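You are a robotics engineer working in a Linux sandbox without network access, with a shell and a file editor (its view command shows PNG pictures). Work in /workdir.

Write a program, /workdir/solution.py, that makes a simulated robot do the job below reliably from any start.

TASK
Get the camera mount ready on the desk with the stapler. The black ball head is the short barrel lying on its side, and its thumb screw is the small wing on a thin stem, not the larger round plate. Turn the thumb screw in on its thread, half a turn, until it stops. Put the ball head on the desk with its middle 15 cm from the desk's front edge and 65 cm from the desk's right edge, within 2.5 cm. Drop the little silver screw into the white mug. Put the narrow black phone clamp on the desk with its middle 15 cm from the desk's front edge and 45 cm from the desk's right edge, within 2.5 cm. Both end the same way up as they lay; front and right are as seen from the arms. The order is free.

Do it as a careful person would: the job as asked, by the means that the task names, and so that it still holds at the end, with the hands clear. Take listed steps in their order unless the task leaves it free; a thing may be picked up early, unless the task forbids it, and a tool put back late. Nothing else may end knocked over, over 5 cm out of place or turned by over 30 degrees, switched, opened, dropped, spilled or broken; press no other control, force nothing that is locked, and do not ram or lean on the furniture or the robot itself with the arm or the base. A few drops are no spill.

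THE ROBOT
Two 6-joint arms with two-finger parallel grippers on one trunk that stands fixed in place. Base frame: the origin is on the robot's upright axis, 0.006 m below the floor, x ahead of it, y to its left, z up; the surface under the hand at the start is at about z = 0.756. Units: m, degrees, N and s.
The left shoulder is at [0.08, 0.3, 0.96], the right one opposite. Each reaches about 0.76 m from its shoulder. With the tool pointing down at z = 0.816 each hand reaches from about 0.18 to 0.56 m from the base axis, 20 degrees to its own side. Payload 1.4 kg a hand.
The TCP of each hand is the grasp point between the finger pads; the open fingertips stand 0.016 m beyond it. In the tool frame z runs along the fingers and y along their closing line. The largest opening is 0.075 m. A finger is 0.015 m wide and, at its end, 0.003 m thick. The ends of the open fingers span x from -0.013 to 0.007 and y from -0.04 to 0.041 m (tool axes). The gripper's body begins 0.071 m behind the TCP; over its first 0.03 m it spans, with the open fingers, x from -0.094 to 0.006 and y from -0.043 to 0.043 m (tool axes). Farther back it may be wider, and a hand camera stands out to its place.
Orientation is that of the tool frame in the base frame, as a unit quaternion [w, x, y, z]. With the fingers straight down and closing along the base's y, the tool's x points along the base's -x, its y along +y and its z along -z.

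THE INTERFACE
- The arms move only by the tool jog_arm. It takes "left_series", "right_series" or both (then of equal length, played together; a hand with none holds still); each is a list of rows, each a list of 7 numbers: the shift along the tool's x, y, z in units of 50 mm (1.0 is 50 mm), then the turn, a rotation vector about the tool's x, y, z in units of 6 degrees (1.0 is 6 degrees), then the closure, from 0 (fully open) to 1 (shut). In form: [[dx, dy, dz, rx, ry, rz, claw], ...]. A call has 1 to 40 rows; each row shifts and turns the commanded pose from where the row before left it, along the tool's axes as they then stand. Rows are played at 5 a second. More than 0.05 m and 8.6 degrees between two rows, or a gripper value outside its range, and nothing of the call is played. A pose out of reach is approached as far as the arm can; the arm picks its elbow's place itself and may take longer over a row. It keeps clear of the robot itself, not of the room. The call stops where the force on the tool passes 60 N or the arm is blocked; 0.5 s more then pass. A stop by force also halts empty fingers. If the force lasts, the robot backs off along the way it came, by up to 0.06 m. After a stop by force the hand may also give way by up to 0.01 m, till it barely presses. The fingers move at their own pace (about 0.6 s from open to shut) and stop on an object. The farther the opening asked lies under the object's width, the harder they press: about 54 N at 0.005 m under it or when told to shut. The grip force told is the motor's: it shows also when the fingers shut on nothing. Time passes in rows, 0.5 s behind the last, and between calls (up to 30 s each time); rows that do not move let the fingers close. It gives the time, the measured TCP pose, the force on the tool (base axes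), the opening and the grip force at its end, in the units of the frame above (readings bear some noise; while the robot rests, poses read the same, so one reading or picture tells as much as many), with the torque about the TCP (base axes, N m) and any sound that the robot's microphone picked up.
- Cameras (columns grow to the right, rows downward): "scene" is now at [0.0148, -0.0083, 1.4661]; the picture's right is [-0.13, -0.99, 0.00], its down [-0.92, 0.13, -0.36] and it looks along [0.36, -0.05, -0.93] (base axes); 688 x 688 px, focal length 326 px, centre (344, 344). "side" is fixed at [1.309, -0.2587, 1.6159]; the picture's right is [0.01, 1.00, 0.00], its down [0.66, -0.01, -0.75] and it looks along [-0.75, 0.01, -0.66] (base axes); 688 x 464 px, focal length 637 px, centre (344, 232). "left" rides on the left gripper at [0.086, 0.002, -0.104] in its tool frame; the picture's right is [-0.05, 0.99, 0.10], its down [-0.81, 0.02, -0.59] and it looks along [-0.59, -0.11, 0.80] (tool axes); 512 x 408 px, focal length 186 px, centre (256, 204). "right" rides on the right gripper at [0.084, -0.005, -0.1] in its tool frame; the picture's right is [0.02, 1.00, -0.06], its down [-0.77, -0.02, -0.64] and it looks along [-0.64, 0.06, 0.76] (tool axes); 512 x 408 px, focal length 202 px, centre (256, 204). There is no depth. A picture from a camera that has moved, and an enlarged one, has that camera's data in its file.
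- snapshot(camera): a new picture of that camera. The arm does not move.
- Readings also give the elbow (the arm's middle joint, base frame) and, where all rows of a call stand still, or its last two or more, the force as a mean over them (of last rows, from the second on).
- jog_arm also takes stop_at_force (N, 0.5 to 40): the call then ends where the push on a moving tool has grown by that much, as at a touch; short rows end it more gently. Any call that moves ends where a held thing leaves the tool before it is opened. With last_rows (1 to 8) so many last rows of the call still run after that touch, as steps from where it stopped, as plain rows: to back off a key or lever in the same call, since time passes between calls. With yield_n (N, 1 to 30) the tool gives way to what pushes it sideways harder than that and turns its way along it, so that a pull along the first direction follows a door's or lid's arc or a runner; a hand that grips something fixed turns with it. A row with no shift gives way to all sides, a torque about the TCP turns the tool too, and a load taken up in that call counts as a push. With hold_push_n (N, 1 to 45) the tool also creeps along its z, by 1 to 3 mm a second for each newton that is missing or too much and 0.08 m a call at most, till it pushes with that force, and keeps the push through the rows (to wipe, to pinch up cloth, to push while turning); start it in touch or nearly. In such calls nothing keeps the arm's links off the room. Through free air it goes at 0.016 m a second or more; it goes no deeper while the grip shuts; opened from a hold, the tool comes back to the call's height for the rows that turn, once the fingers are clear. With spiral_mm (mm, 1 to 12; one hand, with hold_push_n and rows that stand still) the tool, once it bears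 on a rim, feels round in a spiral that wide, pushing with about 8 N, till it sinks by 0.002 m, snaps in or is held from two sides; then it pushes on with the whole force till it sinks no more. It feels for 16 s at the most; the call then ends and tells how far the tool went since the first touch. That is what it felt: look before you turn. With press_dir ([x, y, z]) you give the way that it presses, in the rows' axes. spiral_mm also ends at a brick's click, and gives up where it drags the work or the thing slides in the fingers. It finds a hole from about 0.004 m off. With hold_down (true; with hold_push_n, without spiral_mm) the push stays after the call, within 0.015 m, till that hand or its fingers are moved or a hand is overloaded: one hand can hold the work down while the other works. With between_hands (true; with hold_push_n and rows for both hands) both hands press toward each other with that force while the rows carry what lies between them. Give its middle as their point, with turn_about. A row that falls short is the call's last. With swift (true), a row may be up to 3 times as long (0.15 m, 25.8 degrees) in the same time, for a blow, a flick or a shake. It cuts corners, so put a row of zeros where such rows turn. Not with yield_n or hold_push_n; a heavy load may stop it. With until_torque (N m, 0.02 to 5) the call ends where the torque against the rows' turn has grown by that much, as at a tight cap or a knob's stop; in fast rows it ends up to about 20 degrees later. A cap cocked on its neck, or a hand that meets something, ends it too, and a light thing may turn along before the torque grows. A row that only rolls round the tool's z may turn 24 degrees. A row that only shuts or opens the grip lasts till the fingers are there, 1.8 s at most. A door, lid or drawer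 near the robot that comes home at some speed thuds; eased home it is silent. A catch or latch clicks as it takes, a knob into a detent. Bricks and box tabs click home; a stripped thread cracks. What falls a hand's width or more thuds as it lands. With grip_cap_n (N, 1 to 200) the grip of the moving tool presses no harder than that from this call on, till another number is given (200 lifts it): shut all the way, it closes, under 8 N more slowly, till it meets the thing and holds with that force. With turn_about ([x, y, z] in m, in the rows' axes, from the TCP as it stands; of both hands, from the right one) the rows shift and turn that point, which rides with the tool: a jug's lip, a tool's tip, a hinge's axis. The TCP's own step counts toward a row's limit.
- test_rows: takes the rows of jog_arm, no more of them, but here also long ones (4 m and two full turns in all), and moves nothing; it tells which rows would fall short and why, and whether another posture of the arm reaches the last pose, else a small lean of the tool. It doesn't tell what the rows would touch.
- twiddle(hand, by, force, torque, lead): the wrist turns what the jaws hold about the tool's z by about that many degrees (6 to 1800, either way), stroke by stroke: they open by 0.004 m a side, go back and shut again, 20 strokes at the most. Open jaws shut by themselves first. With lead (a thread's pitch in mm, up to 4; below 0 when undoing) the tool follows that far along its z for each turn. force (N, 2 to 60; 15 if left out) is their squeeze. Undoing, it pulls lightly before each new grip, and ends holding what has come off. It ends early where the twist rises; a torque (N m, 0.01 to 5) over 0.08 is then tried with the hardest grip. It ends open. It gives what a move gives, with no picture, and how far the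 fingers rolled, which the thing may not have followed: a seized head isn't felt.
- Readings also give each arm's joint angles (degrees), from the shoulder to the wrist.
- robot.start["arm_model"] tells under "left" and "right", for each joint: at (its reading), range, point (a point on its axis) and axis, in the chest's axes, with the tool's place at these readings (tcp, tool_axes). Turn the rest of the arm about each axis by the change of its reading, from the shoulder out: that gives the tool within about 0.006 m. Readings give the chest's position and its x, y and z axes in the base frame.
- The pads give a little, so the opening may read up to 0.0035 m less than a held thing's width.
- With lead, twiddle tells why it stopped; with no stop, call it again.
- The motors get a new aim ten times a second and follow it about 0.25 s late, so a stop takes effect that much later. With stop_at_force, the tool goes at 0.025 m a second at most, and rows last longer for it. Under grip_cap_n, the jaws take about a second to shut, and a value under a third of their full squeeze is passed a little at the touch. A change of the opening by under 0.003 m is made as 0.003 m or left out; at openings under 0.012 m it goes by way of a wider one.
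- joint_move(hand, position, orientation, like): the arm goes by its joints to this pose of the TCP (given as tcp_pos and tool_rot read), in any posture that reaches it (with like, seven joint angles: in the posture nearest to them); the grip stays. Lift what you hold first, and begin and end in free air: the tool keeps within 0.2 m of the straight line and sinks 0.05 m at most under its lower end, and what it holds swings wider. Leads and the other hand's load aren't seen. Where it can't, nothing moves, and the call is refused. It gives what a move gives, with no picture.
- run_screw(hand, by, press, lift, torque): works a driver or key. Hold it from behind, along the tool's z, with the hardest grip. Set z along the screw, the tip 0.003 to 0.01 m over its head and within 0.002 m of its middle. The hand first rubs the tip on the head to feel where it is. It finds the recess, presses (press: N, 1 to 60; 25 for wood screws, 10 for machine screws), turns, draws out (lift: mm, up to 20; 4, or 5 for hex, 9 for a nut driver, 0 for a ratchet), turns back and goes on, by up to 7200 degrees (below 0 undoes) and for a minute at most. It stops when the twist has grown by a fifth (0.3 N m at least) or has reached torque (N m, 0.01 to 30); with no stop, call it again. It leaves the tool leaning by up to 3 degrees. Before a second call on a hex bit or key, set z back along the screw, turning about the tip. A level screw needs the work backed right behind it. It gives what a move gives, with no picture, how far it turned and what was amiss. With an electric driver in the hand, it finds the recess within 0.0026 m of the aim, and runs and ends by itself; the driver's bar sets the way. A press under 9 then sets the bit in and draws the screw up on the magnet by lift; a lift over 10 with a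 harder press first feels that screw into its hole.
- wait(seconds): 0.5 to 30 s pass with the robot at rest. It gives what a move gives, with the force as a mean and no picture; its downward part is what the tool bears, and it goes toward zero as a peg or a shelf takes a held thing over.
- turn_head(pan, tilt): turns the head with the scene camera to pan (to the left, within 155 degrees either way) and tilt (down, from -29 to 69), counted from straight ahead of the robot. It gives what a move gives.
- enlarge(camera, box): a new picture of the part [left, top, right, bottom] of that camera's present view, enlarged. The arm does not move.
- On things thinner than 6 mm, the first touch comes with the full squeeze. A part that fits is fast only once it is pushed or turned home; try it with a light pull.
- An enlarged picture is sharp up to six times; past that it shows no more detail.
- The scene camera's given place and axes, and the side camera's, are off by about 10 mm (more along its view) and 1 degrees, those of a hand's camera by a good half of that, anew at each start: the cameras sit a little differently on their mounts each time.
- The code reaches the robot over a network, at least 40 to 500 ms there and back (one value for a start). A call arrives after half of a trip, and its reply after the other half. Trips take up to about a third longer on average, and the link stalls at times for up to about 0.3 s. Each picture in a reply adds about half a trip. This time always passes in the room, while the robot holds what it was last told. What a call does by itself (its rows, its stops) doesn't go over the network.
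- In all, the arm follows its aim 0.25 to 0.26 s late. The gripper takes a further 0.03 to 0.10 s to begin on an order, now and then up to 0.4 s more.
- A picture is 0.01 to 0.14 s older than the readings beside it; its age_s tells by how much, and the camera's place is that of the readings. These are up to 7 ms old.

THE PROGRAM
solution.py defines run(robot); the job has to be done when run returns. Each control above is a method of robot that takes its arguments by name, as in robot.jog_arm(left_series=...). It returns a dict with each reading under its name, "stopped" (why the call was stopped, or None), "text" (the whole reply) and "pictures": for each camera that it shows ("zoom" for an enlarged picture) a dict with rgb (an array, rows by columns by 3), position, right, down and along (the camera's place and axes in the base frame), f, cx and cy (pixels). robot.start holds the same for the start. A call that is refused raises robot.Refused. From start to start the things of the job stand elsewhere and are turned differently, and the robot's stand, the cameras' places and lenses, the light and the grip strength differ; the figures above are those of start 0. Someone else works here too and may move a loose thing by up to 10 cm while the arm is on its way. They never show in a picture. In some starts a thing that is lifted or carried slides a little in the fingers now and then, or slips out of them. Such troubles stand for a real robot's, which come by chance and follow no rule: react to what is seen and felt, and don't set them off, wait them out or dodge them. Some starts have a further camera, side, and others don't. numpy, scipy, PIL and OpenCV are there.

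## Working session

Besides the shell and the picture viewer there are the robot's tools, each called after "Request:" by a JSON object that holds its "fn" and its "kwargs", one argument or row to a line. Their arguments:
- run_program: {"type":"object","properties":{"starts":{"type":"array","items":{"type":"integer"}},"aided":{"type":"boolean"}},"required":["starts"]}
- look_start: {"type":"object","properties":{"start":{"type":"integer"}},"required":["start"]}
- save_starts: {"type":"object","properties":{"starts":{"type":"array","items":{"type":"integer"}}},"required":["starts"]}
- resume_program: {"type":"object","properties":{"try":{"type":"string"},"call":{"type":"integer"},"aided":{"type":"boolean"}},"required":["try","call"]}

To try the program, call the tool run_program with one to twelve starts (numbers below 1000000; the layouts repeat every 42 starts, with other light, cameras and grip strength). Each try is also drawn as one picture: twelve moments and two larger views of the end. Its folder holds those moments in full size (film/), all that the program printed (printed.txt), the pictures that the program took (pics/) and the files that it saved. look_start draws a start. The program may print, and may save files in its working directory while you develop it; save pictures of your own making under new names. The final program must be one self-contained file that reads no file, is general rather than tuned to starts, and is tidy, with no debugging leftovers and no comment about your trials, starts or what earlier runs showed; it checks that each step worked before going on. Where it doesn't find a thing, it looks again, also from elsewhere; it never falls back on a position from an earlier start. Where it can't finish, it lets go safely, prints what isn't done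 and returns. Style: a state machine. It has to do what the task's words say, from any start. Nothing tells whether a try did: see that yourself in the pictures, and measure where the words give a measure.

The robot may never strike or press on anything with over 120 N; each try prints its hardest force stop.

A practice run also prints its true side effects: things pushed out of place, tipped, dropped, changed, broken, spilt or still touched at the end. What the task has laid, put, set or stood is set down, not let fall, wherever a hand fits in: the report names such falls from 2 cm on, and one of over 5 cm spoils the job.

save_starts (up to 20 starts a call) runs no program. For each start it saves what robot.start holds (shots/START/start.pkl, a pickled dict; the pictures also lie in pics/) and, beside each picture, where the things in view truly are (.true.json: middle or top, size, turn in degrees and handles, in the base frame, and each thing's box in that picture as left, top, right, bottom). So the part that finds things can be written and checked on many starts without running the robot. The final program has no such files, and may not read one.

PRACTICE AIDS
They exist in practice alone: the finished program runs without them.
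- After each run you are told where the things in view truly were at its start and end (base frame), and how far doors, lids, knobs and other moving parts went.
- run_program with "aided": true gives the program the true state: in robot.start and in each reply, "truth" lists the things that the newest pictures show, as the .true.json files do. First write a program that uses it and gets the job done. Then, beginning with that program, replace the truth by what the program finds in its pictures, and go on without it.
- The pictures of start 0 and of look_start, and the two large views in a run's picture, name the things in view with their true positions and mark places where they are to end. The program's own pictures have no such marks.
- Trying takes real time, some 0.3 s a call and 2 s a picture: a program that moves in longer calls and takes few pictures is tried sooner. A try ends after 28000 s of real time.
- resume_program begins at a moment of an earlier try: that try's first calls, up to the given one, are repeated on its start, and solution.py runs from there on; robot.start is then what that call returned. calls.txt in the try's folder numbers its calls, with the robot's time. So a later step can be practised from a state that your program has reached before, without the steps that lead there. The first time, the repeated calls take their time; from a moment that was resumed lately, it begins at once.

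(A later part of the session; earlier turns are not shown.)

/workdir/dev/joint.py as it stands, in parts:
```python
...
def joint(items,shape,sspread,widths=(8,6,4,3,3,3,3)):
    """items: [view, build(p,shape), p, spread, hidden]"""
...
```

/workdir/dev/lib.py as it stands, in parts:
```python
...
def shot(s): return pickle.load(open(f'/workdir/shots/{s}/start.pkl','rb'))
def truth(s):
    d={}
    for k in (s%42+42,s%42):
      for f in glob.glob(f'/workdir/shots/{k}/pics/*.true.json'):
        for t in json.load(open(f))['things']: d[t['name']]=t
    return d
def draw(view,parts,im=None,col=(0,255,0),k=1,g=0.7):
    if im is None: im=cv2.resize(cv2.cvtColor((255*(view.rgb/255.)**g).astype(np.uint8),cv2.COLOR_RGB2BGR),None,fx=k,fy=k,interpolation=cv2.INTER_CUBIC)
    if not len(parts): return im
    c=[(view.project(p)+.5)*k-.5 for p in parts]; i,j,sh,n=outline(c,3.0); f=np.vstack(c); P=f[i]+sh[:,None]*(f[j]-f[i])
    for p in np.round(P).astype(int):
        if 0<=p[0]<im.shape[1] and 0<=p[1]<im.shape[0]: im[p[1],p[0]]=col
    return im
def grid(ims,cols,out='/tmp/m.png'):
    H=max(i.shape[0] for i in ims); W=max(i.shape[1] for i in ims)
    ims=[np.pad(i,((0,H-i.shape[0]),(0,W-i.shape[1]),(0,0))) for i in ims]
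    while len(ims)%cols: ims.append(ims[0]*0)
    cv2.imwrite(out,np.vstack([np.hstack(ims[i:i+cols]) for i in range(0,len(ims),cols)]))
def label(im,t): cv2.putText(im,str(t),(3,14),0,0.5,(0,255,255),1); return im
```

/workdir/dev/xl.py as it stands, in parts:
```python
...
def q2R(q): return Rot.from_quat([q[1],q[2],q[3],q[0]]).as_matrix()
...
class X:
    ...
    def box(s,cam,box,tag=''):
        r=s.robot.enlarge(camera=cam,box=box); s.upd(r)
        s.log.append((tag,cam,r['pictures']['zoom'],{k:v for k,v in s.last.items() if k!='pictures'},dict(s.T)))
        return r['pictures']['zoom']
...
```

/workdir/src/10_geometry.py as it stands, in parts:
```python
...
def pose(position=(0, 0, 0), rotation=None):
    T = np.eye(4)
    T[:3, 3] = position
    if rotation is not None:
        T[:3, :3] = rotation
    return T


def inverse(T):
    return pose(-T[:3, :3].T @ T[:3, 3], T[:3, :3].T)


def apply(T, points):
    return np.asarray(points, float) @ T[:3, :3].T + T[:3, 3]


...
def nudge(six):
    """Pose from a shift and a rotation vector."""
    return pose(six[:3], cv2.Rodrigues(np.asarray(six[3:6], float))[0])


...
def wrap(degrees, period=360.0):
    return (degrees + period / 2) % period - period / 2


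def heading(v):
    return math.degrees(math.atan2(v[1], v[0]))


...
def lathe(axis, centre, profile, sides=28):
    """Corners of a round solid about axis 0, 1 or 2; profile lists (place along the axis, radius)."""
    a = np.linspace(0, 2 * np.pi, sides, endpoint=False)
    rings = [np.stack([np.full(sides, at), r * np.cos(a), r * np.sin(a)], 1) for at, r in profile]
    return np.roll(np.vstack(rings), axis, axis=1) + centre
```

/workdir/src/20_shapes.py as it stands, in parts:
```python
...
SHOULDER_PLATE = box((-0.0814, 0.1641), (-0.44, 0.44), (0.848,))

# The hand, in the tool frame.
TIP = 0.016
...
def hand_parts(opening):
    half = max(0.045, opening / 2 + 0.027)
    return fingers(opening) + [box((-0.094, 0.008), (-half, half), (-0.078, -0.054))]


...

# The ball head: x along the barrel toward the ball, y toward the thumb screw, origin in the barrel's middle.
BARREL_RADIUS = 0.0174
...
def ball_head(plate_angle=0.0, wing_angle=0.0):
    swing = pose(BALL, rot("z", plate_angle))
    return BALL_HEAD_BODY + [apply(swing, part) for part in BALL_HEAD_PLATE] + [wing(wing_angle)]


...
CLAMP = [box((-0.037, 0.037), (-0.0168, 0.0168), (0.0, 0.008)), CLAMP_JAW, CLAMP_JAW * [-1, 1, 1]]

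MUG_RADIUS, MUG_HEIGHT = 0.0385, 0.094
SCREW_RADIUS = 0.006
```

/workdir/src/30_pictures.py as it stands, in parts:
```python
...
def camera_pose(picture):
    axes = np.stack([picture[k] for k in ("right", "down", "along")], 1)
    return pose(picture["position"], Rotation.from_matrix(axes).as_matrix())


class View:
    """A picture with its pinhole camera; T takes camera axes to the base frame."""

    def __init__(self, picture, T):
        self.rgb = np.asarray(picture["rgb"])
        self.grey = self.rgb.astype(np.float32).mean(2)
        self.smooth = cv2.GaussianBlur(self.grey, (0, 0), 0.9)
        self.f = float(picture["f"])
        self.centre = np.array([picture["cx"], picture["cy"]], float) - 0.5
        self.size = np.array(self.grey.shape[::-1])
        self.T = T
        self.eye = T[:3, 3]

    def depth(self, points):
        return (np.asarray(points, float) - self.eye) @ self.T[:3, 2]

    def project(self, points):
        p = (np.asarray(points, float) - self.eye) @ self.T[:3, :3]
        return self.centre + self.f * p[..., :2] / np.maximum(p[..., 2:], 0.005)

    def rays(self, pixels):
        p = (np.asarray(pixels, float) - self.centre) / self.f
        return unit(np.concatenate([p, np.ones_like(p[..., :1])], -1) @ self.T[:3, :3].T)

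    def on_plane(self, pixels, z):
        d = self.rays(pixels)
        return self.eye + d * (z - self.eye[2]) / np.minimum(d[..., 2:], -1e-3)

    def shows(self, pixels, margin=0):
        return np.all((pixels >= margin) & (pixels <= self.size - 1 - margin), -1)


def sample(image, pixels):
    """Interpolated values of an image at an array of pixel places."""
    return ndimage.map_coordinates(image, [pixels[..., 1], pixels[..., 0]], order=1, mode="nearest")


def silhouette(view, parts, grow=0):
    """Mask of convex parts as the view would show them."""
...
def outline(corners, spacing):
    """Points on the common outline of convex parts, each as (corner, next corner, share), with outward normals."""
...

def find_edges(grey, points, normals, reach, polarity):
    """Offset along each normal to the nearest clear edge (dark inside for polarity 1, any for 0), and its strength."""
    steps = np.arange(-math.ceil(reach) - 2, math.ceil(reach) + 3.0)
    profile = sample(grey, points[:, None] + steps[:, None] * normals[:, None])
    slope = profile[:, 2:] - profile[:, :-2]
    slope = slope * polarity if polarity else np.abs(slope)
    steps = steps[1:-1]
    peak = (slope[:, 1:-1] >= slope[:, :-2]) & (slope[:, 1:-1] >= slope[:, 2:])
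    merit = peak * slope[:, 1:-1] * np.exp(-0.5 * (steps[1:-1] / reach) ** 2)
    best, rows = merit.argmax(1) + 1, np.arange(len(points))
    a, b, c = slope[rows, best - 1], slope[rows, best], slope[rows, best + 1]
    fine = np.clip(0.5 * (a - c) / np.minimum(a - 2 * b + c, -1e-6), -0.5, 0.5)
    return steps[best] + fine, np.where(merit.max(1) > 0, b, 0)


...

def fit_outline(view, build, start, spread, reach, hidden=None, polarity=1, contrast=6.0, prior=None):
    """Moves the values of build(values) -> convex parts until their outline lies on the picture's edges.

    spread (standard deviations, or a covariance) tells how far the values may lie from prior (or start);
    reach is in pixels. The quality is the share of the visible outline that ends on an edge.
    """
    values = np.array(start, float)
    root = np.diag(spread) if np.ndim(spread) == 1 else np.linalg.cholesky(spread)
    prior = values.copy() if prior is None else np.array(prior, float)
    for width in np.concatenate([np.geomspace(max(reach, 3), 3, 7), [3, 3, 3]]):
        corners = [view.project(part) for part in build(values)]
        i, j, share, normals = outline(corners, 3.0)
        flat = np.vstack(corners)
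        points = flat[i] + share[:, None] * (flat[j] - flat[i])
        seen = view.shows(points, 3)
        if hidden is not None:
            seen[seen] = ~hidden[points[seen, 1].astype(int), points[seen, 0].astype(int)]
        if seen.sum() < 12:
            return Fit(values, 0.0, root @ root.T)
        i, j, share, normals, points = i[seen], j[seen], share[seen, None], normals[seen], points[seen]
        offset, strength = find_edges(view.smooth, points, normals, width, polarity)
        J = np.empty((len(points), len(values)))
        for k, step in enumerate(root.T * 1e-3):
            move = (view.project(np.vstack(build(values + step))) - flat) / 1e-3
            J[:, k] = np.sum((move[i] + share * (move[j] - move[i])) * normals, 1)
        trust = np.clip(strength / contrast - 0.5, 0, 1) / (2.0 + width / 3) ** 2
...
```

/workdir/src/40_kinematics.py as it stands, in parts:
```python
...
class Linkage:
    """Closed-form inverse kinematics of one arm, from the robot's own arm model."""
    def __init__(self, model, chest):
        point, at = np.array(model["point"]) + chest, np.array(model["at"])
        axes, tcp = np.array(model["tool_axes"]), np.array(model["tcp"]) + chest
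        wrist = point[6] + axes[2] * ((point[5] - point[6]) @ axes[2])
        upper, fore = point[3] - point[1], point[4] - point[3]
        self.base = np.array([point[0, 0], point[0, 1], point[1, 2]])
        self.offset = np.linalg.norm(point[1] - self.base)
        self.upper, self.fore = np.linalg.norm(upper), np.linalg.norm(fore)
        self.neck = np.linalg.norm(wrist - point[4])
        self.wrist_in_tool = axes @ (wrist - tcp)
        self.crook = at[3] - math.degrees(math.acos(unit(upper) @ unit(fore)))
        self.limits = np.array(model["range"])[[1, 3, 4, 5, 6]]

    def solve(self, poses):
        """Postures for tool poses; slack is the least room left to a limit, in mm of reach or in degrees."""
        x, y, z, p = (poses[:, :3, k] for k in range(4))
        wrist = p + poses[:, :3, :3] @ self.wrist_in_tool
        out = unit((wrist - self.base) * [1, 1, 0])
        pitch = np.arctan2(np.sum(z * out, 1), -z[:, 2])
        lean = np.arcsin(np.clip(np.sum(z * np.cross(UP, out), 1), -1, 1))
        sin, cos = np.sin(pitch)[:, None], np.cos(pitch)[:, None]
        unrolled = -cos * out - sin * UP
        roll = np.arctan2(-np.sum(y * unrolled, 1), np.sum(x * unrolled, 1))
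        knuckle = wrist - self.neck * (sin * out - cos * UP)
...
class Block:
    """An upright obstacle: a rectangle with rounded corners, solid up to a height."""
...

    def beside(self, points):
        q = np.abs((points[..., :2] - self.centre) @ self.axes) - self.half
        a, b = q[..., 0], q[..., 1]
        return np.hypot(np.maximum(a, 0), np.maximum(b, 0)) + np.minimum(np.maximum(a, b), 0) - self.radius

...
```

View /tmp/m.png

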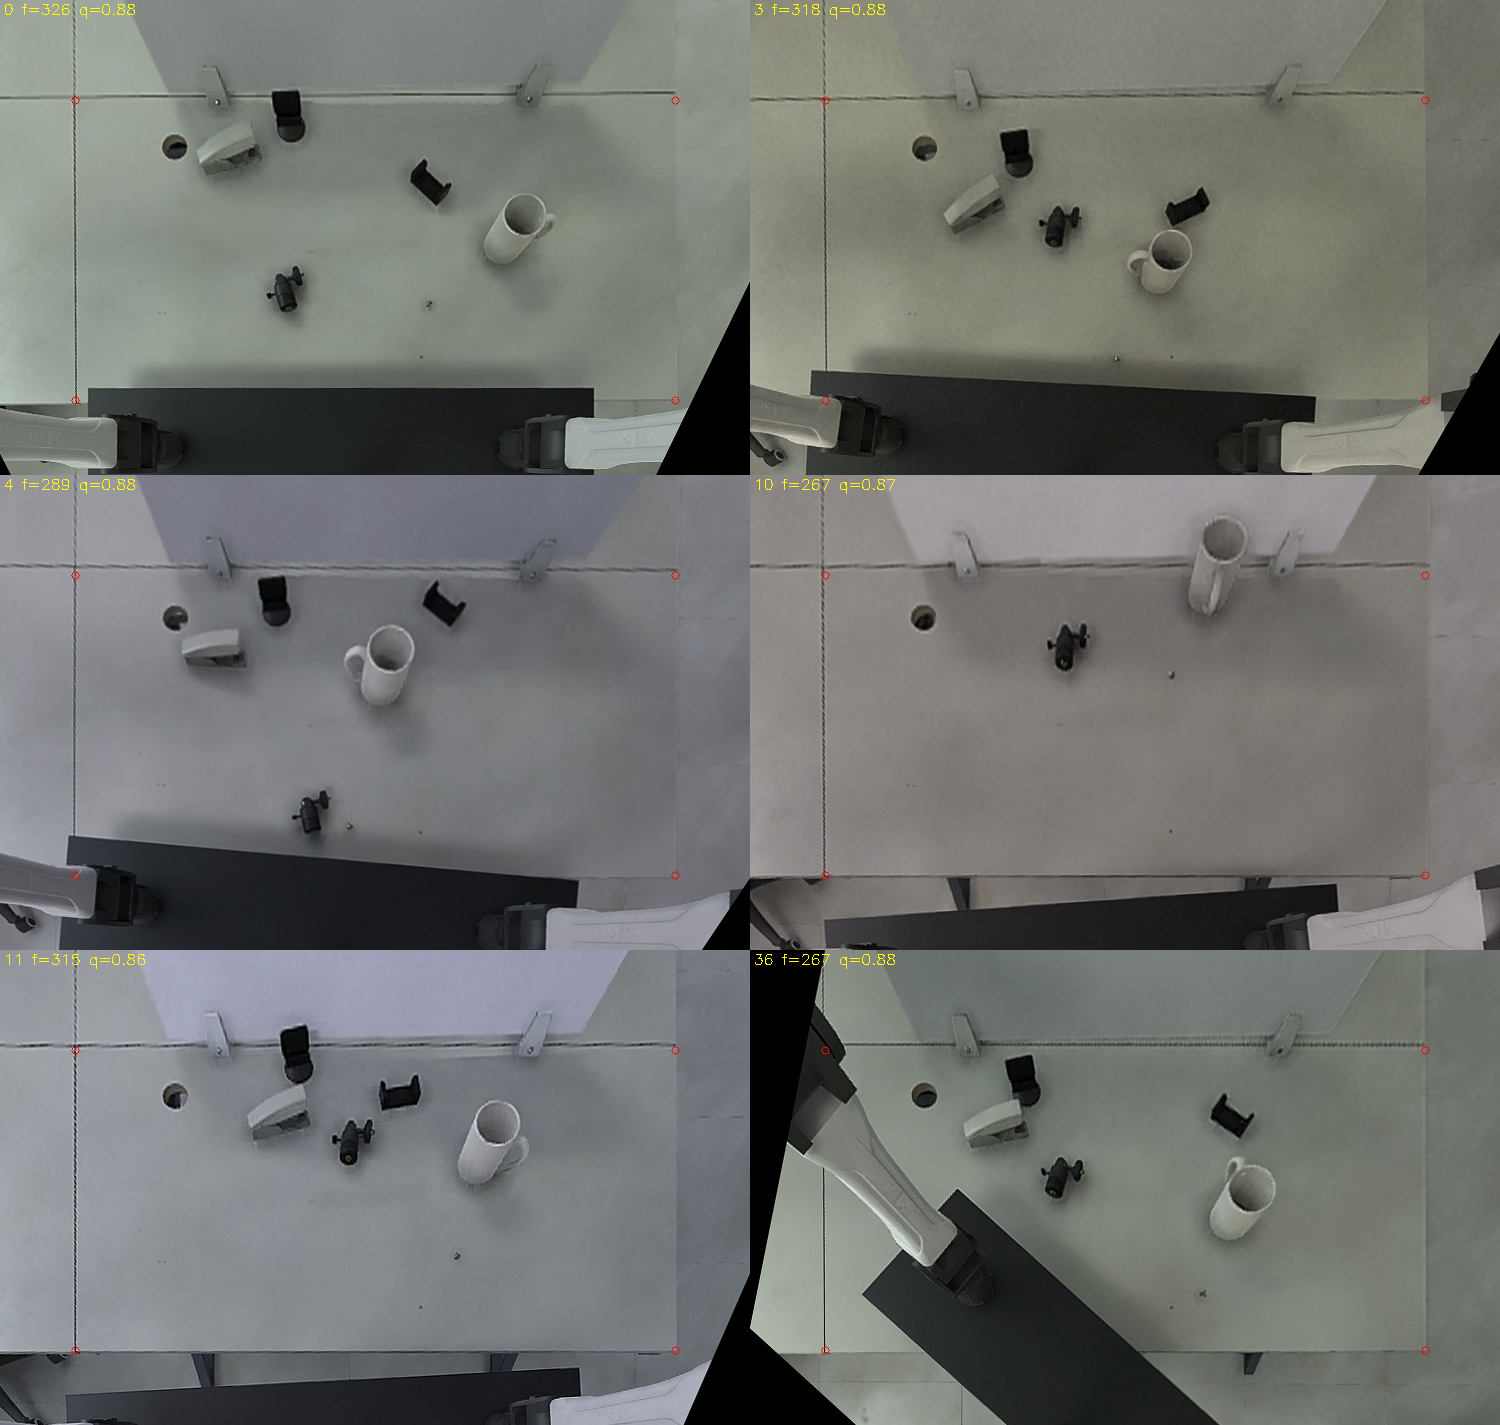

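```bash
cd /workdir && python - <<'EOF'
s=open('src/30_pictures.py').read()
a=s.index('class View'); b=s.index('    def depth')
s=s[:a]+'''class View:
    """A grey picture with its pinhole camera; T takes camera axes to the base frame."""

    def __init__(self, grey, f, centre, T):
        self.grey, self.f, self.centre, self.T = grey, float(f), np.array(centre, float), T
        self.smooth = cv2.GaussianBlur(grey, (0, 0), 0.9)
        self.size = np.array(grey.shape[::-1])
        self.eye = T[:3, 3]
        self.hidden = np.zeros(grey.shape, bool)

    @classmethod
    def of(cls, picture, T):
        grey = np.asarray(picture["rgb"], np.float32).mean(2)
        return cls(grey, picture["f"], (picture["cx"] - 0.5, picture["cy"] - 0.5), T)

    def hide(self, parts, grow):
        self.hidden |= silhouette(self, parts, grow)
        return self

    def from_above(self, frame, xs, ys, pixel):
        """The picture redrawn as a plan of a rectangle in a level frame, x upward and y to the left."""
        x, y, height = apply(inverse(frame), self.eye)
        T = pose(self.eye, frame[:3, :3] @ np.array([[0, -1, 0], [-1, 0, 0], [0, 0, -1]]))
        u, v = np.meshgrid(np.arange(xs[1], xs[0], -pixel), np.arange(ys[1], ys[0], -pixel), indexing="ij")
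        source = self.project(apply(frame, np.stack([u, v, 0 * u], -1))).astype(np.float32)
        shrink = pixel * self.f / np.linalg.norm([x - np.mean(xs), y - np.mean(ys), height])
        grey = cv2.GaussianBlur(self.grey, (0, 0), max(0.3, 0.4 * shrink))
        plan = View(cv2.remap(grey, source, None, cv2.INTER_LINEAR, borderMode=cv2.BORDER_REPLICATE),
                    height / pixel, ((ys[1] - y) / pixel, (xs[1] - x) / pixel), T)
        plan.hidden = cv2.remap(self.hidden.astype(np.uint8), source, None, cv2.INTER_NEAREST, borderValue=1) > 0
        return plan

'''+s[b:]
s=s.replace('''        return np.all((pixels >= margin) & (pixels <= self.size - 1 - margin), -1)
''','''        inside = np.all((pixels >= margin) & (pixels <= self.size - 1 - margin), -1)
        at = np.clip(np.round(pixels), 0, self.size - 1).astype(int)
        return inside & ~self.hidden[at[..., 1], at[..., 0]]
''')
s=s.replace("reach, hidden=None, polarity","reach, polarity").replace('''        if hidden is not None:
            seen[seen] = ~hidden[points[seen, 1].astype(int), points[seen, 0].astype(int)]
''','')
open('src/30_pictures.py','w').write(s)
s=open('dev/lib.py').read().replace("cv2.cvtColor((255*(view.rgb/255.)**g).astype(np.uint8),cv2.COLOR_RGB2BGR)","cv2.cvtColor((255*(np.clip(view.grey,0,255)/255.)**g).astype(np.uint8),cv2.COLOR_GRAY2BGR)"); open('dev/lib.py','w').write(s)
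EOF
cd dev && cat > t9.py <<'EOF'
from lib import *
a=[];b=[]
for s in (0,2,3,4,5,6,7,10,11,12,18,36):
    L=pickle.load(open(f'/workdir/runs/007_start{s}/log.pkl','rb'))
    for tag,cam,pic,r,T in L:
        v=View.of(pic,np.eye(4))
        if tag=='scene0_62':
            T0=camera_pose(pic); Tc=T0@nudge(fit_outline(v,lambda p:[apply(inverse(T0@nudge(p)),SHOULDER_PLATE)],np.zeros(6),[.01,.01,.015]+[.017]*3,20,contrast=10).values)
        if tag in('mug','furniture screw'):
            v=View.of(pic,Tc); u=v.project(T[tag]['centre']).astype(int); h=200 if tag=='mug' else 50
            im=np.pad(pic['rgb'][...,::-1],((h,h),(h,h),(0,0)))[u[1]:u[1]+2*h,u[0]:u[0]+2*h]
            (a if tag=='mug' else b).append(label(cv2.resize(im,(250,250),interpolation=cv2.INTER_CUBIC if h<100 else cv2.INTER_AREA),f"{s} {T[tag]['yaw']}"))
    print([x[3]['left_gripper_width'] for x in L if x[0]=='hand'],end='')
grid(a+b,6)
EOF
python t9.py
```

```text
[0.075, 0.038, 0.075][0.0751, 0.0381, 0.0751][0.075, 0.038, 0.075][0.075, 0.038, 0.0749][0.075, 0.0379, 0.075][0.075, 0.0381, 0.075][0.0752, 0.038, 0.0752][0.075, 0.0381, 0.075][0.0751, 0.038, 0.0751][0.0749, 0.038, 0.0749][0.0749, 0.038, 0.0749][0.075, 0.038, 0.075]
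```

View /tmp/m.png

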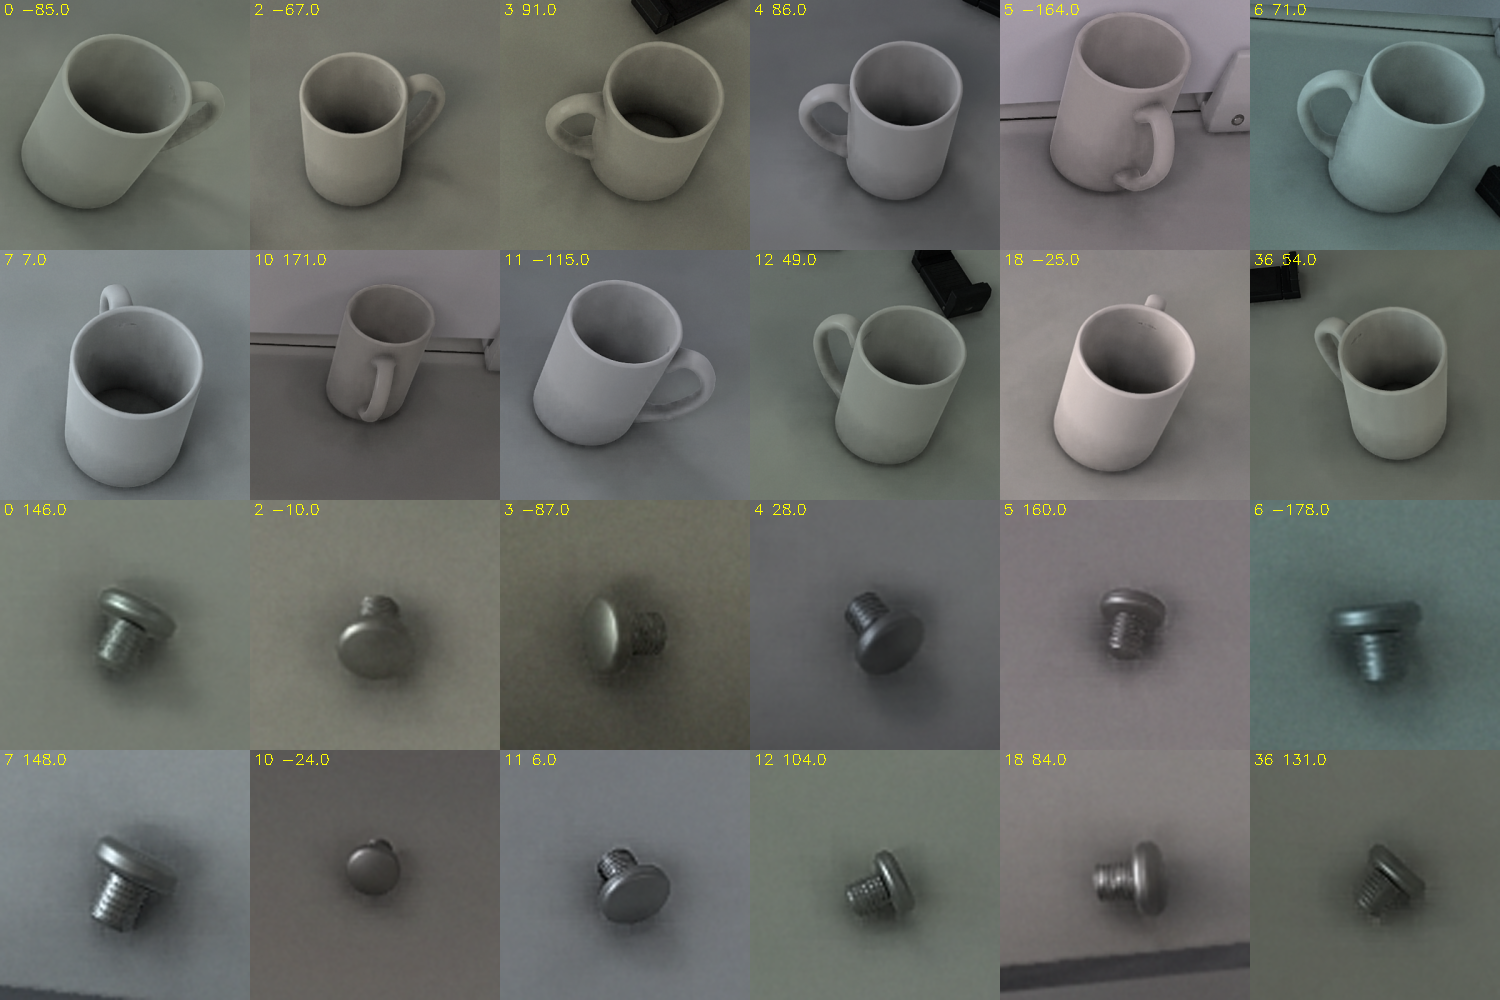

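```bash
cd /workdir && python - <<'EOF'
s=open('src/20_shapes.py').read()
s=s[:s.index('MUG_RADIUS')]+'''# The mug: x toward its handle, origin under its middle.
MUG_RADIUS, MUG_HEIGHT = 0.039, 0.095
MUG_RIM = lathe(2, 0, [(MUG_HEIGHT - 0.001, MUG_RADIUS)], 48)
MUG_HANDLE = np.array([[0.045, 0, 0.078], [0.053, 0, 0.081], [0.061, 0, 0.079], [0.068, 0, 0.073], [0.072, 0, 0.064],
                       [0.073, 0, 0.054]])
MUG = [lathe(2, 0, [(0, MUG_RADIUS - 0.002), (MUG_HEIGHT, MUG_RADIUS)]),
       np.vstack([box((0.035, x), (-0.007, 0.007), (z,)) for x, z in ((0.045, 0.015), (0.078, 0.05), (0.07, 0.084))])]

# The little screw on its side: x toward its tip, origin in its middle.
SCREW = [part @ rot("y", 11).T for part in (lathe(0, 0, [(-0.0063, 0.004), (-0.005, 0.0059), (-0.0022, 0.0059)], 20),
                                            lathe(0, 0, [(-0.003, 0.0032), (0.0063, 0.0032)], 16))]


'''
open('src/20_shapes.py','w').write(s)
s=open('src/30_pictures.py').read()
s=s.replace('''    def depth(self''','''    def ridges(self, width):
        """The same view, showing only how much light lines of up to this many pixels stand out."""
        view = View(cv2.morphologyEx(self.smooth, cv2.MORPH_TOPHAT, disc(width)), self.f, self.centre, self.T)
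        view.hidden = self.hidden
        return view

    def pixels_per_metre(self, point):
        return self.f / max(float(self.depth(point)), 0.02)

    def depth(self''')
s=s.replace('''def sample(image''','''def disc(width):
    return cv2.getStructuringElement(cv2.MORPH_ELLIPSE, (int(width) | 1,) * 2)


def sample(image''')
s=s.replace('''def find_edges''','''def match_outlines(view, shapes, reach, grain, polarity, contrast):
    """Slides each shape's outline over the picture, up to reach pixels; gives the best scores and their shifts."""
    blurred = cv2.GaussianBlur(view.grey, (0, 0), grain) * (2.5 * grain / contrast)
    slopes = np.stack(np.gradient(blurred)[::-1] + (view.hidden,), -1).astype(np.float32)
    slopes[[0, -1], :, 2] = slopes[:, [0, -1], 2] = 1
    across, down = (np.arange(-r, r + grain / 2, grain) for r in np.broadcast_to(reach, 2))
    scores, shifts = [], []
    for parts in shapes:
        corners = [view.project(part) for part in parts]
        i, j, share, normals = outline(corners, 2.5 * grain)
        flat = np.vstack(corners)
        points = flat[i] + share[:, None] * (flat[j] - flat[i]) + 0.5
        found = slopes[np.clip(down[:, None, None] + points[:, 1], 0, view.size[1] - 1).astype(int),
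                       np.clip(across[:, None] + points[:, 0], 0, view.size[0] - 1).astype(int)]
        slope = found[..., 0] * normals[:, 0] + found[..., 1] * normals[:, 1]
        askew = np.abs(found[..., 0] * normals[:, 1] - found[..., 1] * normals[:, 0])
        merit = np.tanh((slope * polarity if polarity else np.abs(slope)) - 0.5 * askew)
        score = np.where(found[..., 2] > 0, 0.2, merit).mean(2)
        row, column = np.unravel_index(score.argmax(), score.shape)
        scores.append(score[row, column])
        shifts.append((across[column], down[row]))
    return np.array(scores), np.array(shifts)


def find_edges''')
open('src/30_pictures.py','w').write(s)
s=open('src/40_kinematics.py').read()
s=s.replace('''    def beside(self''','''    @classmethod
    def around(cls, points):
        centre, size, turn = cv2.minAreaRect(points[:, :2].astype(np.float32) * 1000)
        return cls(np.array(centre) / 1000, turn, np.array(size) / 2000, points[:, 2].max())

    def beside(self''')
s=s.replace('''        self.limits = np.array(model["range"])[[1, 3, 4, 5, 6]]
''','''        self.limits = np.array(model["range"])[[1, 3, 4, 5, 6]]
        self.joints = [(k, point[k], np.array(axis), at[k]) for k, axis in enumerate(model["axis"]) if any(axis)]

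    def jacobian(self, angles, tcp):
        """How the TCP shifts and the tool turns, in base axes, with each joint."""
        T, columns = np.eye(4), []
        for k, point, axis, at in self.joints:
            direction = T[:3, :3] @ axis
            columns.append([*np.cross(direction, tcp - apply(T, point)), *direction])
            T = T @ nudge([*point, *axis * math.radians(angles[k] - at)]) @ pose(-point)
        return np.array(columns).T
''')
open('src/40_kinematics.py','w').write(s)
EOF
cat > src/50_finding.py <<'EOF'
# --------------------------------------------------------------------------- finding the desk and the things

Desk = namedtuple("Desk", "frame depth width")  # frame: origin in the front right corner, x to the back, y to the left


def masked_mean(values, valid, axis):
    return (values * valid).sum(axis) / (valid.sum(axis) + 0.1 * valid.shape[axis])


def seam_map(plan):
    """How much each place of a plan looks like a thin dark line on a light top, from 0 to 1."""
    light = np.median(plan.grey[~plan.hidden])
    groove = cv2.morphologyEx(plan.grey, cv2.MORPH_BLACKHAT, disc(5)) / light
    return np.clip(groove / 0.1 - 0.3, 0, 1) * ~plan.hidden * (cv2.blur(plan.grey, (9, 9)) > 0.6 * light)


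def step_profile(plan, axis, part):
    """How clearly a straight step in brightness crosses a part of the plan, for each row (axis 0) or column."""
    window = (31, 1) if axis == 0 else (1, 31)
    slope = np.abs(np.gradient(cv2.blur(np.log(plan.grey + 10), window), axis=axis))
    valid = cv2.blur(plan.hidden.astype(np.float32), window) == 0
    profile = masked_mean(np.minimum(slope / 0.015, 1)[part], valid[part], 1 - axis)
    return profile - ndimage.median_filter(profile, 21)


def find_desk(view, height):
    """The desk, from its front and right edges and from its seams to the desks behind it and to its left."""
    plan = view.from_above(pose((0, 0, height)), (0.0, 1.2), (-0.9, 0.9), 0.003)
    seams = seam_map(plan)
    points = plan.on_plane(np.argwhere(seams > 0)[:, ::-1], height)
    turns, distances = np.arange(-60, 60, 0.15), np.arange(0.45, 1.1, 0.002)
    votes = np.array([np.histogram(points @ rot("z", turn)[:, 0], distances, weights=seams[seams > 0])[0]
                      for turn in turns])
    votes = ndimage.gaussian_filter1d(votes, 1.0) - ndimage.gaussian_filter1d(votes, 6.0)
    k, m = np.unravel_index(votes.argmax(), votes.shape)
    back = pose((0, 0, height), rot("z", turns[k])) @ pose((distances[m] + 0.001, 0, 0))

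    pixel, beyond, side = 0.002, 0.4, 1.1
    plan = view.from_above(back, (-0.75, beyond), (-side, side), pixel)
    seams, row = seam_map(plan), round(beyond / pixel)
    on_desks = np.s_[:row + round(0.5 / pixel)]
    along = ndimage.uniform_filter1d(seams[row - 3:row + 4].max(0), 30)
    right = step_profile(plan, 1, on_desks) + np.roll(along, 15) - np.roll(along, -15)
    left = masked_mean(seams[on_desks], ~plan.hidden[on_desks], 0)
    front = step_profile(plan, 0, np.s_[:, round(0.3 / pixel):round(1.8 / pixel)])
    scale = np.arange(0.9, 1.1, 0.001)[:, None]
    columns = np.arange(round((side + 0.25) / pixel), round(2 * side / pixel) - 20)
    widths, depths = (np.round(size * scale / pixel).astype(int) for size in (DESK_WIDTH, DESK_DEPTH))
    left = ndimage.maximum_filter1d(left, 3)[columns - widths]
    score = right[columns] + left + front[row + depths]
    k, m = np.unravel_index(score.argmax(), score.shape)
    if votes.max() < 15 or score[k, m] < 0.6:
        return None
    depth = depths[k, 0] * pixel
    return Desk(back @ pose((-depth, side - columns[m] * pixel, 0)), depth, widths[k, 0] * pixel)


class Thing:
    """A thing of the job as it lies on the desk; bend is the angle of the ball head's camera plate."""

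    LIFT = {"ball head": BARREL_RADIUS, "screw": 0.0052, "clamp": 0.0, "mug": 0.0}

    def __init__(self, name, floor, x, y, turn, scale=1.0, bend=0.0):
        self.name, self.floor, self.turn, self.scale, self.bend = name, floor, turn, scale, bend
        self.at = np.array([x, y, floor + scale * self.LIFT[name]])
        self.pose = pose(self.at, rot("z", turn))
        shape = ball_head(bend) if name == "ball head" else {"screw": SCREW, "clamp": CLAMP, "mug": MUG}[name]
        self.shape = [part * scale for part in shape]
        self.parts = [apply(self.pose, part) for part in self.shape]

    def put(self, at, turn):
        return Thing(self.name, self.floor, at[0], at[1], turn, self.scale, self.bend)

    def blocks(self):
        blocks = [Block.around(part) for part in self.parts]
        if self.name == "mug":
            blocks[0] = Block(self.at, 0, (0, 0), blocks[0].top, MUG_RADIUS * self.scale)
        return blocks


def dark_mask(view, width):
    """Where the picture is much darker than the top around it, for patches of up to this many pixels."""
    around = cv2.morphologyEx(view.smooth, cv2.MORPH_CLOSE, np.ones((int(width) | 1,) * 2, np.uint8))
    return (view.smooth < 0.55 * around) & ~view.hidden


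def fit_lying(view, guesses, reach, grain, polarity, contrast, spread):
    """Slides the guesses over the picture by up to reach (m) and refines the best; gives the thing and its quality."""
    first = guesses[0]
    per_metre = view.pixels_per_metre(first.at)
    grain = max(grain * per_metre, 0.8)
    scores, shifts = match_outlines(view, [g.parts for g in guesses], reach * per_metre, grain, polarity, contrast)
    found = []
    for k in np.argsort(-scores)[:4]:
        x, y, _ = view.on_plane(view.project(first.at) + shifts[k], first.at[2])
        start = [x, y, guesses[k].turn, first.scale, guesses[k].bend][:len(spread)]
        fit = fit_outline(view, lambda values: Thing(first.name, first.floor, *values).parts, start, spread,
                          2.5 * grain, polarity, contrast / 6)
        found.append((fit.quality + scores[k] / 2, Thing(first.name, first.floor, *fit.values), fit.quality))
    return max(found, key=lambda entry: entry[0])[1:]


def recognise_dark(view, name, at):
    """The ball head or the clamp near a point of the desk, and how well it explains the dark patch there."""
    turns, bends = (range(0, 360, 12), (0, 35, 70, 105)) if name == "ball head" else (range(0, 180, 8), (0,))
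    guesses = [Thing(name, at[2], at[0], at[1], turn, bend=bend) for turn in turns for bend in bends]
    spread = [0.01, 0.01, 15, 0.02, 30][:5 if name == "ball head" else 4]
    thing, quality = fit_lying(view, guesses, 0.04, 0.002, 1, 0.3 * np.median(view.grey), spread)
    per_metre = view.pixels_per_metre(at)
    dark, shape = dark_mask(view, 0.08 * per_metre), silhouette(view, thing.parts)
    near, shown = silhouette(view, thing.parts, 0.012 * per_metre), shape & ~view.hidden
    overlap = (dark & shown).sum() / (((dark & near) | shown).sum() + 0.03 * shape.sum() + 1)
    return thing, quality * overlap


def recognise_screw(view, at, reach=0.01):
    """The little screw near a point of the desk, and how much of its outline the picture shows."""
    guesses = [Thing("screw", at[2], at[0], at[1], turn) for turn in range(0, 360, 15)]
    return fit_lying(view, guesses, reach, 0.0005, 0, 0.2 * np.median(view.grey), [0.002, 0.002, 15, 0.02])


def mug_rim(floor, x, y, scale):
    return [MUG_RIM * scale + (x, y, floor)]


def spot_mug(plan, floor):
    """Where a plan shows the light ring of a mug's rim most clearly, and at what size."""
    middle = plan.on_plane(plan.size / 2, floor + MUG_HEIGHT)
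    scales = (0.9, 0.95, 1.0, 1.05, 1.1)
    rims = [mug_rim(floor, *middle[:2], scale) for scale in scales]
    scores, shifts = match_outlines(plan.ridges(7), rims, plan.size / 2, 1.3, -1, 0.04 * np.median(plan.grey))
    k = scores.argmax()
    centre = rims[k][0].mean(0)
    return Thing("mug", floor, *plan.on_plane(plan.project(centre) + shifts[k], centre[2])[:2], 0, scales[k])


def recognise_mug(view, guess):
    """The mug from its rim and its handle, and how much of the rim the picture shows."""
    per_metre = view.pixels_per_metre(guess.at + MUG_HEIGHT * UP)
    fit = fit_outline(view.ridges(0.006 * per_metre), lambda values: mug_rim(guess.floor, *values),
                      [*guess.at[:2], guess.scale], [0.01, 0.01, 0.06], 0.005 * per_metre, -1, 1.5)
    x, y, scale = fit.values
    ridges, turns = view.ridges(0.018 * per_metre), np.arange(0, 360, 4)
    rim = mug_rim(guess.floor, x, y, scale)
    light = np.where(silhouette(view, rim, 2), 0, np.sqrt(ridges.smooth.clip(0)))
    arcs = np.array([apply(pose((x, y, guess.floor), rot("z", turn)), MUG_HANDLE * scale) for turn in turns])
    evidence = ndimage.gaussian_filter1d(sample(light, view.project(arcs)).mean(1), 1, mode="wrap")
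    return Thing("mug", guess.floor, x, y, turns[evidence.argmax()], scale), fit.quality


def patches(plan, mask, floor, smallest):
    """The connected patches of a mask that cover at least this area, as points on the desk, largest first."""
    count, labels = cv2.connectedComponents(mask.astype(np.uint8))
    area = np.bincount(labels.ravel(), minlength=count) / plan.pixels_per_metre(floor * UP) ** 2
    return [plan.on_plane(np.argwhere(labels == k)[:, ::-1], floor)
            for k in np.argsort(-area) if k and area[k] >= smallest]


def roughness(plan):
    """Local contrast of a plan: low on the bare desk and in soft shadows, high at the edges of things."""
    shade = np.log(plan.grey + 10)
    fine = cv2.GaussianBlur(shade, (0, 0), 0.8) - cv2.GaussianBlur(shade, (0, 0), 3.0)
    return np.sqrt(cv2.GaussianBlur(fine * fine, (0, 0), 2.0))


def spot_specks(plan, floor, count):
    """Points of the desk where something small and alone stands out, clearest first."""
    rough = roughness(plan) * ~plan.hidden
    ring = disc(31) - np.pad(disc(23), 4)
    alone = rough - ndimage.percentile_filter(rough[::2, ::2], 85, footprint=ring[::2, ::2]).repeat(2, 0).repeat(2, 1)[
        :rough.shape[0], :rough.shape[1]]
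    peaks = np.argwhere((rough == ndimage.maximum_filter(rough, 9)) & (alone > 1.2 * np.median(rough[~plan.hidden])))
    peaks = peaks[np.argsort(-alone[tuple(peaks.T)])[:count]]
    return plan.on_plane(peaks[:, ::-1], floor + 0.004) - 0.004 * UP


def find_clutter(plan, floor):
    """Blocks around whatever else stands on the desk."""
    rough = roughness(plan)
    busy = (rough > max(0.022, 4 * np.median(rough[~plan.hidden]))) & ~plan.hidden
    solid = ndimage.binary_fill_holes(cv2.morphologyEx(busy.astype(np.uint8), cv2.MORPH_CLOSE, disc(9)))
    solid = cv2.erode(solid.astype(np.uint8), disc(7))
    return [Block.around(points + CLUTTER_HEIGHT * UP) for points in patches(plan, solid, floor, 0.025 ** 2)]


EOF
python - <<'EOF'
s=open('/workdir/src/20_shapes.py').read()
s=s.replace('''# The hand, in''','''# The desk's usual width and its depth up to the seam under the divider; how high other things on it may be.
DESK_WIDTH, DESK_DEPTH = 1.203, 0.613
CLUTTER_HEIGHT = 0.065

# The hand, in''')
open('/workdir/src/20_shapes.py','w').write(s)
EOF
cd dev && cat > t10.py <<'EOF'
from lib import *
from xl import q2R
def armparts(st,r,h):
    LK=Linkage(st['arm_model'][h],np.array(st['chest position'])); T=pose(r[h+'_tcp_pos'],q2R(r[h+'_tool_rot'])); P=LK.solve(T[None])
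    ball=lathe(2,0,[(-.045,.02),(-.02,.045),(.02,.045),(.045,.02)],8)
    ch=[LK.base-.09*UP,LK.base,P.elbow[0],P.elbow[0]+.06*UP,P.knuckle[0],P.wrist[0],apply(T,(-.044,0,-.09))]
    return [np.vstack([a+ball,b+ball]) for a,b in zip(ch,ch[1:])]+[apply(T,p) for p in hand_parts(.075)+[box((0,.115),(-.02,.02),(-.135,-.09))]]
ims=[]
for s in (0,2,3,4,5,6,7,10,11,12,18,36):
    L=pickle.load(open(f'/workdir/runs/007_start{s}/log.pkl','rb')); st=shot(s); Z={x[0]:x for x in L}
    _,_,pic,r,T=Z['scene0_62']; T={**truth(s),**T}; T0=camera_pose(pic)
    Tc=T0@nudge(fit_outline(View.of(pic,np.eye(4)),lambda p:[apply(inverse(T0@nudge(p)),SHOULDER_PLATE)],np.zeros(6),[.01,.01,.015]+[.017]*3,20,contrast=10).values)
    own=[SHOULDER_PLATE]+armparts(st,r,'left')+armparts(st,r,'right')
    v=View.of(pic,Tc).hide(own,5); dk=T['front right desk']; z=dk['top'][2]; D=pose(dk['top'],rot('z',dk['yaw']+90))@pose((-.29,-.6,0))
    t0=time.time(); d=find_desk(v,z); t1=time.time()
    o=f"{s} desk {((apply(d.frame,(.15,.55,0))-apply(D,(.15,.55,0)))*1e3).round(0)[:2]} {d.depth:.3f} {d.width:.3f} {t1-t0:.1f}s"
    plan=v.from_above(d.frame,(-.01,d.depth+.12),(0,d.width),.002)
    g=spot_mug(plan,z); m,q=recognise_mug(View.of(Z['mug'][2],Tc),g); t=T['mug']; c=np.array(t['centre'])-rot('z',t['yaw'])[:,0]*(t['size'][0]-t['size'][1])/2
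    o+=f" | mug {((g.at-c)*1e3).round(0)[:2]} {((m.at-c)*1e3).round(0)[:2]} {wrap(m.turn-t['yaw']):.0f} h{m.scale*95-t['size'][2]*1e3:.1f} q{q:.2f}"
    parts=list(m.parts)
    for n,tn in(('ball head','camera ball head'),('clamp','phone clamp')):
        if tn not in Z or s in (5,10) and n=='clamp': continue
        t=T[tn]; vv=View.of(Z[tn][2],Tc).hide(m.parts,3)
        b,q=recognise_dark(vv,n,np.array([*t['centre'][:2],z])+[.015,.01,0]); _,q2=recognise_dark(vv,'clamp' if n!='clamp' else 'ball head',np.array([*t['centre'][:2],z]))
        o+=f" | {n[0]} {((b.at-t['centre'])*1e3).round(0)[:2]} {wrap(b.turn-t['yaw']-90,180):.0f} s{b.scale:.3f} b{b.bend:.0f} q{q:.2f}/{q2:.2f}"; parts+=b.parts
    t=T['furniture screw']; b,q=recognise_screw(View.of(Z['furniture screw'][2],Tc),np.array([*t['centre'][:2],z]))
    o+=f" | scr {((b.at-t['centre'])*1e3).round(0)[:2]} {wrap(b.turn-t['yaw']):.0f} q{q:.2f}"
    plan=v.from_above(d.frame,(0,d.depth-.012),(0.01,d.width-.01),.002).hide(parts,4)
    sp=spot_specks(plan,z,6); o+=f" rank {np.linalg.norm(sp-b.at,axis=1).argmin()}/{len(sp)} {np.linalg.norm((sp-b.at)[:,:2],axis=1).min()*1e3:.0f} {time.time()-t1:.1f}s"
    print(o)
    cl=find_clutter(plan,z); im=draw(plan,parts)
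    for c in cl: draw(plan,[apply(pose((*c.centre,z),rot('z',heading(c.axes[:,0]))),box((-c.half[0],c.half[0]),(-c.half[1],c.half[1]),(0,)))],im,(0,0,255))
    for p in sp: cv2.circle(im,tuple(plan.project(p).astype(int)),8,(255,0,0))
    ims.append(im[:,50:550])
grid(ims,3)
EOF
python t10.py
```

```text
0 desk [-1. -7.] 0.612 1.204 0.3s | mug [-7.  3.] [ 0. -0.] 5 h1.6 q0.94 | b [-1.  0.] -0 s1.002 b1 q0.73/0.33 | c [-6. -7.] -0 s1.000 b0 q0.87/0.18 | scr [-2.  0.] 9 q0.74 rank 4/6 3 2.1s
2 desk [ 2. -0.] 0.610 1.198 0.3s | mug [-5.  1.] [-1.  1.] 3 h1.0 q0.99 | b [-0.  0.] -0 s0.998 b1 q0.71/0.18 | c [10. -4.] 0 s1.000 b0 q0.91/0.28 | scr [-1. -0.] 9 q0.81 rank 1/6 3 2.1s
3 desk [-2. -4.] 0.612 1.200 0.3s | mug [-6.  3.] [-2.  2.] 1 h1.7 q0.97 | b [-1.  1.] 0 s0.997 b-0 q0.76/0.32 | c [-5.  8.] -0 s0.998 b0 q0.86/0.19 | scr [ 1. -2.] -91 q0.74 rank 4/6 362 2.1s
4 desk [1. 1.] 0.614 1.204 0.3s | mug [-6.  2.] [1. 2.] 2 h1.6 q0.98 | b [ 0. -0.] 0 s1.000 b1 q0.68/0.41 | c [8. 7.] 0 s1.006 b0 q0.77/0.22 | scr [-0. -0.] 11 q0.91 rank 5/6 4 2.1s
5 desk [-3. -4.] 0.616 1.208 0.3s | mug [-7.  5.] [-1.  0.] 0 h2.4 q0.95 | b [ 1. -0.] 0 s1.001 b-0 q0.67/0.24 | scr [-1. -1.] 172 q0.87 rank 1/6 3 1.6s
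6 desk [-0. -2.] 0.612 1.200 0.3s | mug [-7.  8.] [1. 2.] 1 h1.2 q0.90 | b [0. 0.] -0 s0.999 b1 q0.70/0.34 | c [-3.  6.] -0 s0.999 b0 q0.88/0.17 | scr [-3. -2.] 154 q0.76 rank 4/6 4 2.2s
7 desk [-1. -4.] 0.610 1.198 0.3s | mug [-5.  5.] [-1.  2.] 1 h1.5 q0.83 | b [-1.  0.] -0 s0.997 b1 q0.68/0.32 | c [-3.  9.] -0 s0.998 b0 q0.83/0.18 | scr [-2. -2.] 3 q0.67 rank 4/6 441 2.2sTraceback (most recent call last):
  File "/workdir/dev/t10.py", line 26, in <module>
    t=T['furniture screw']; b,q=recognise_screw(View.of(Z['furniture screw'][2],Tc),np.array([*t['centre'][:2],z]))
      ~^^^^^^^^^^^^^^^^^^^
KeyError: 'furniture screw'
```

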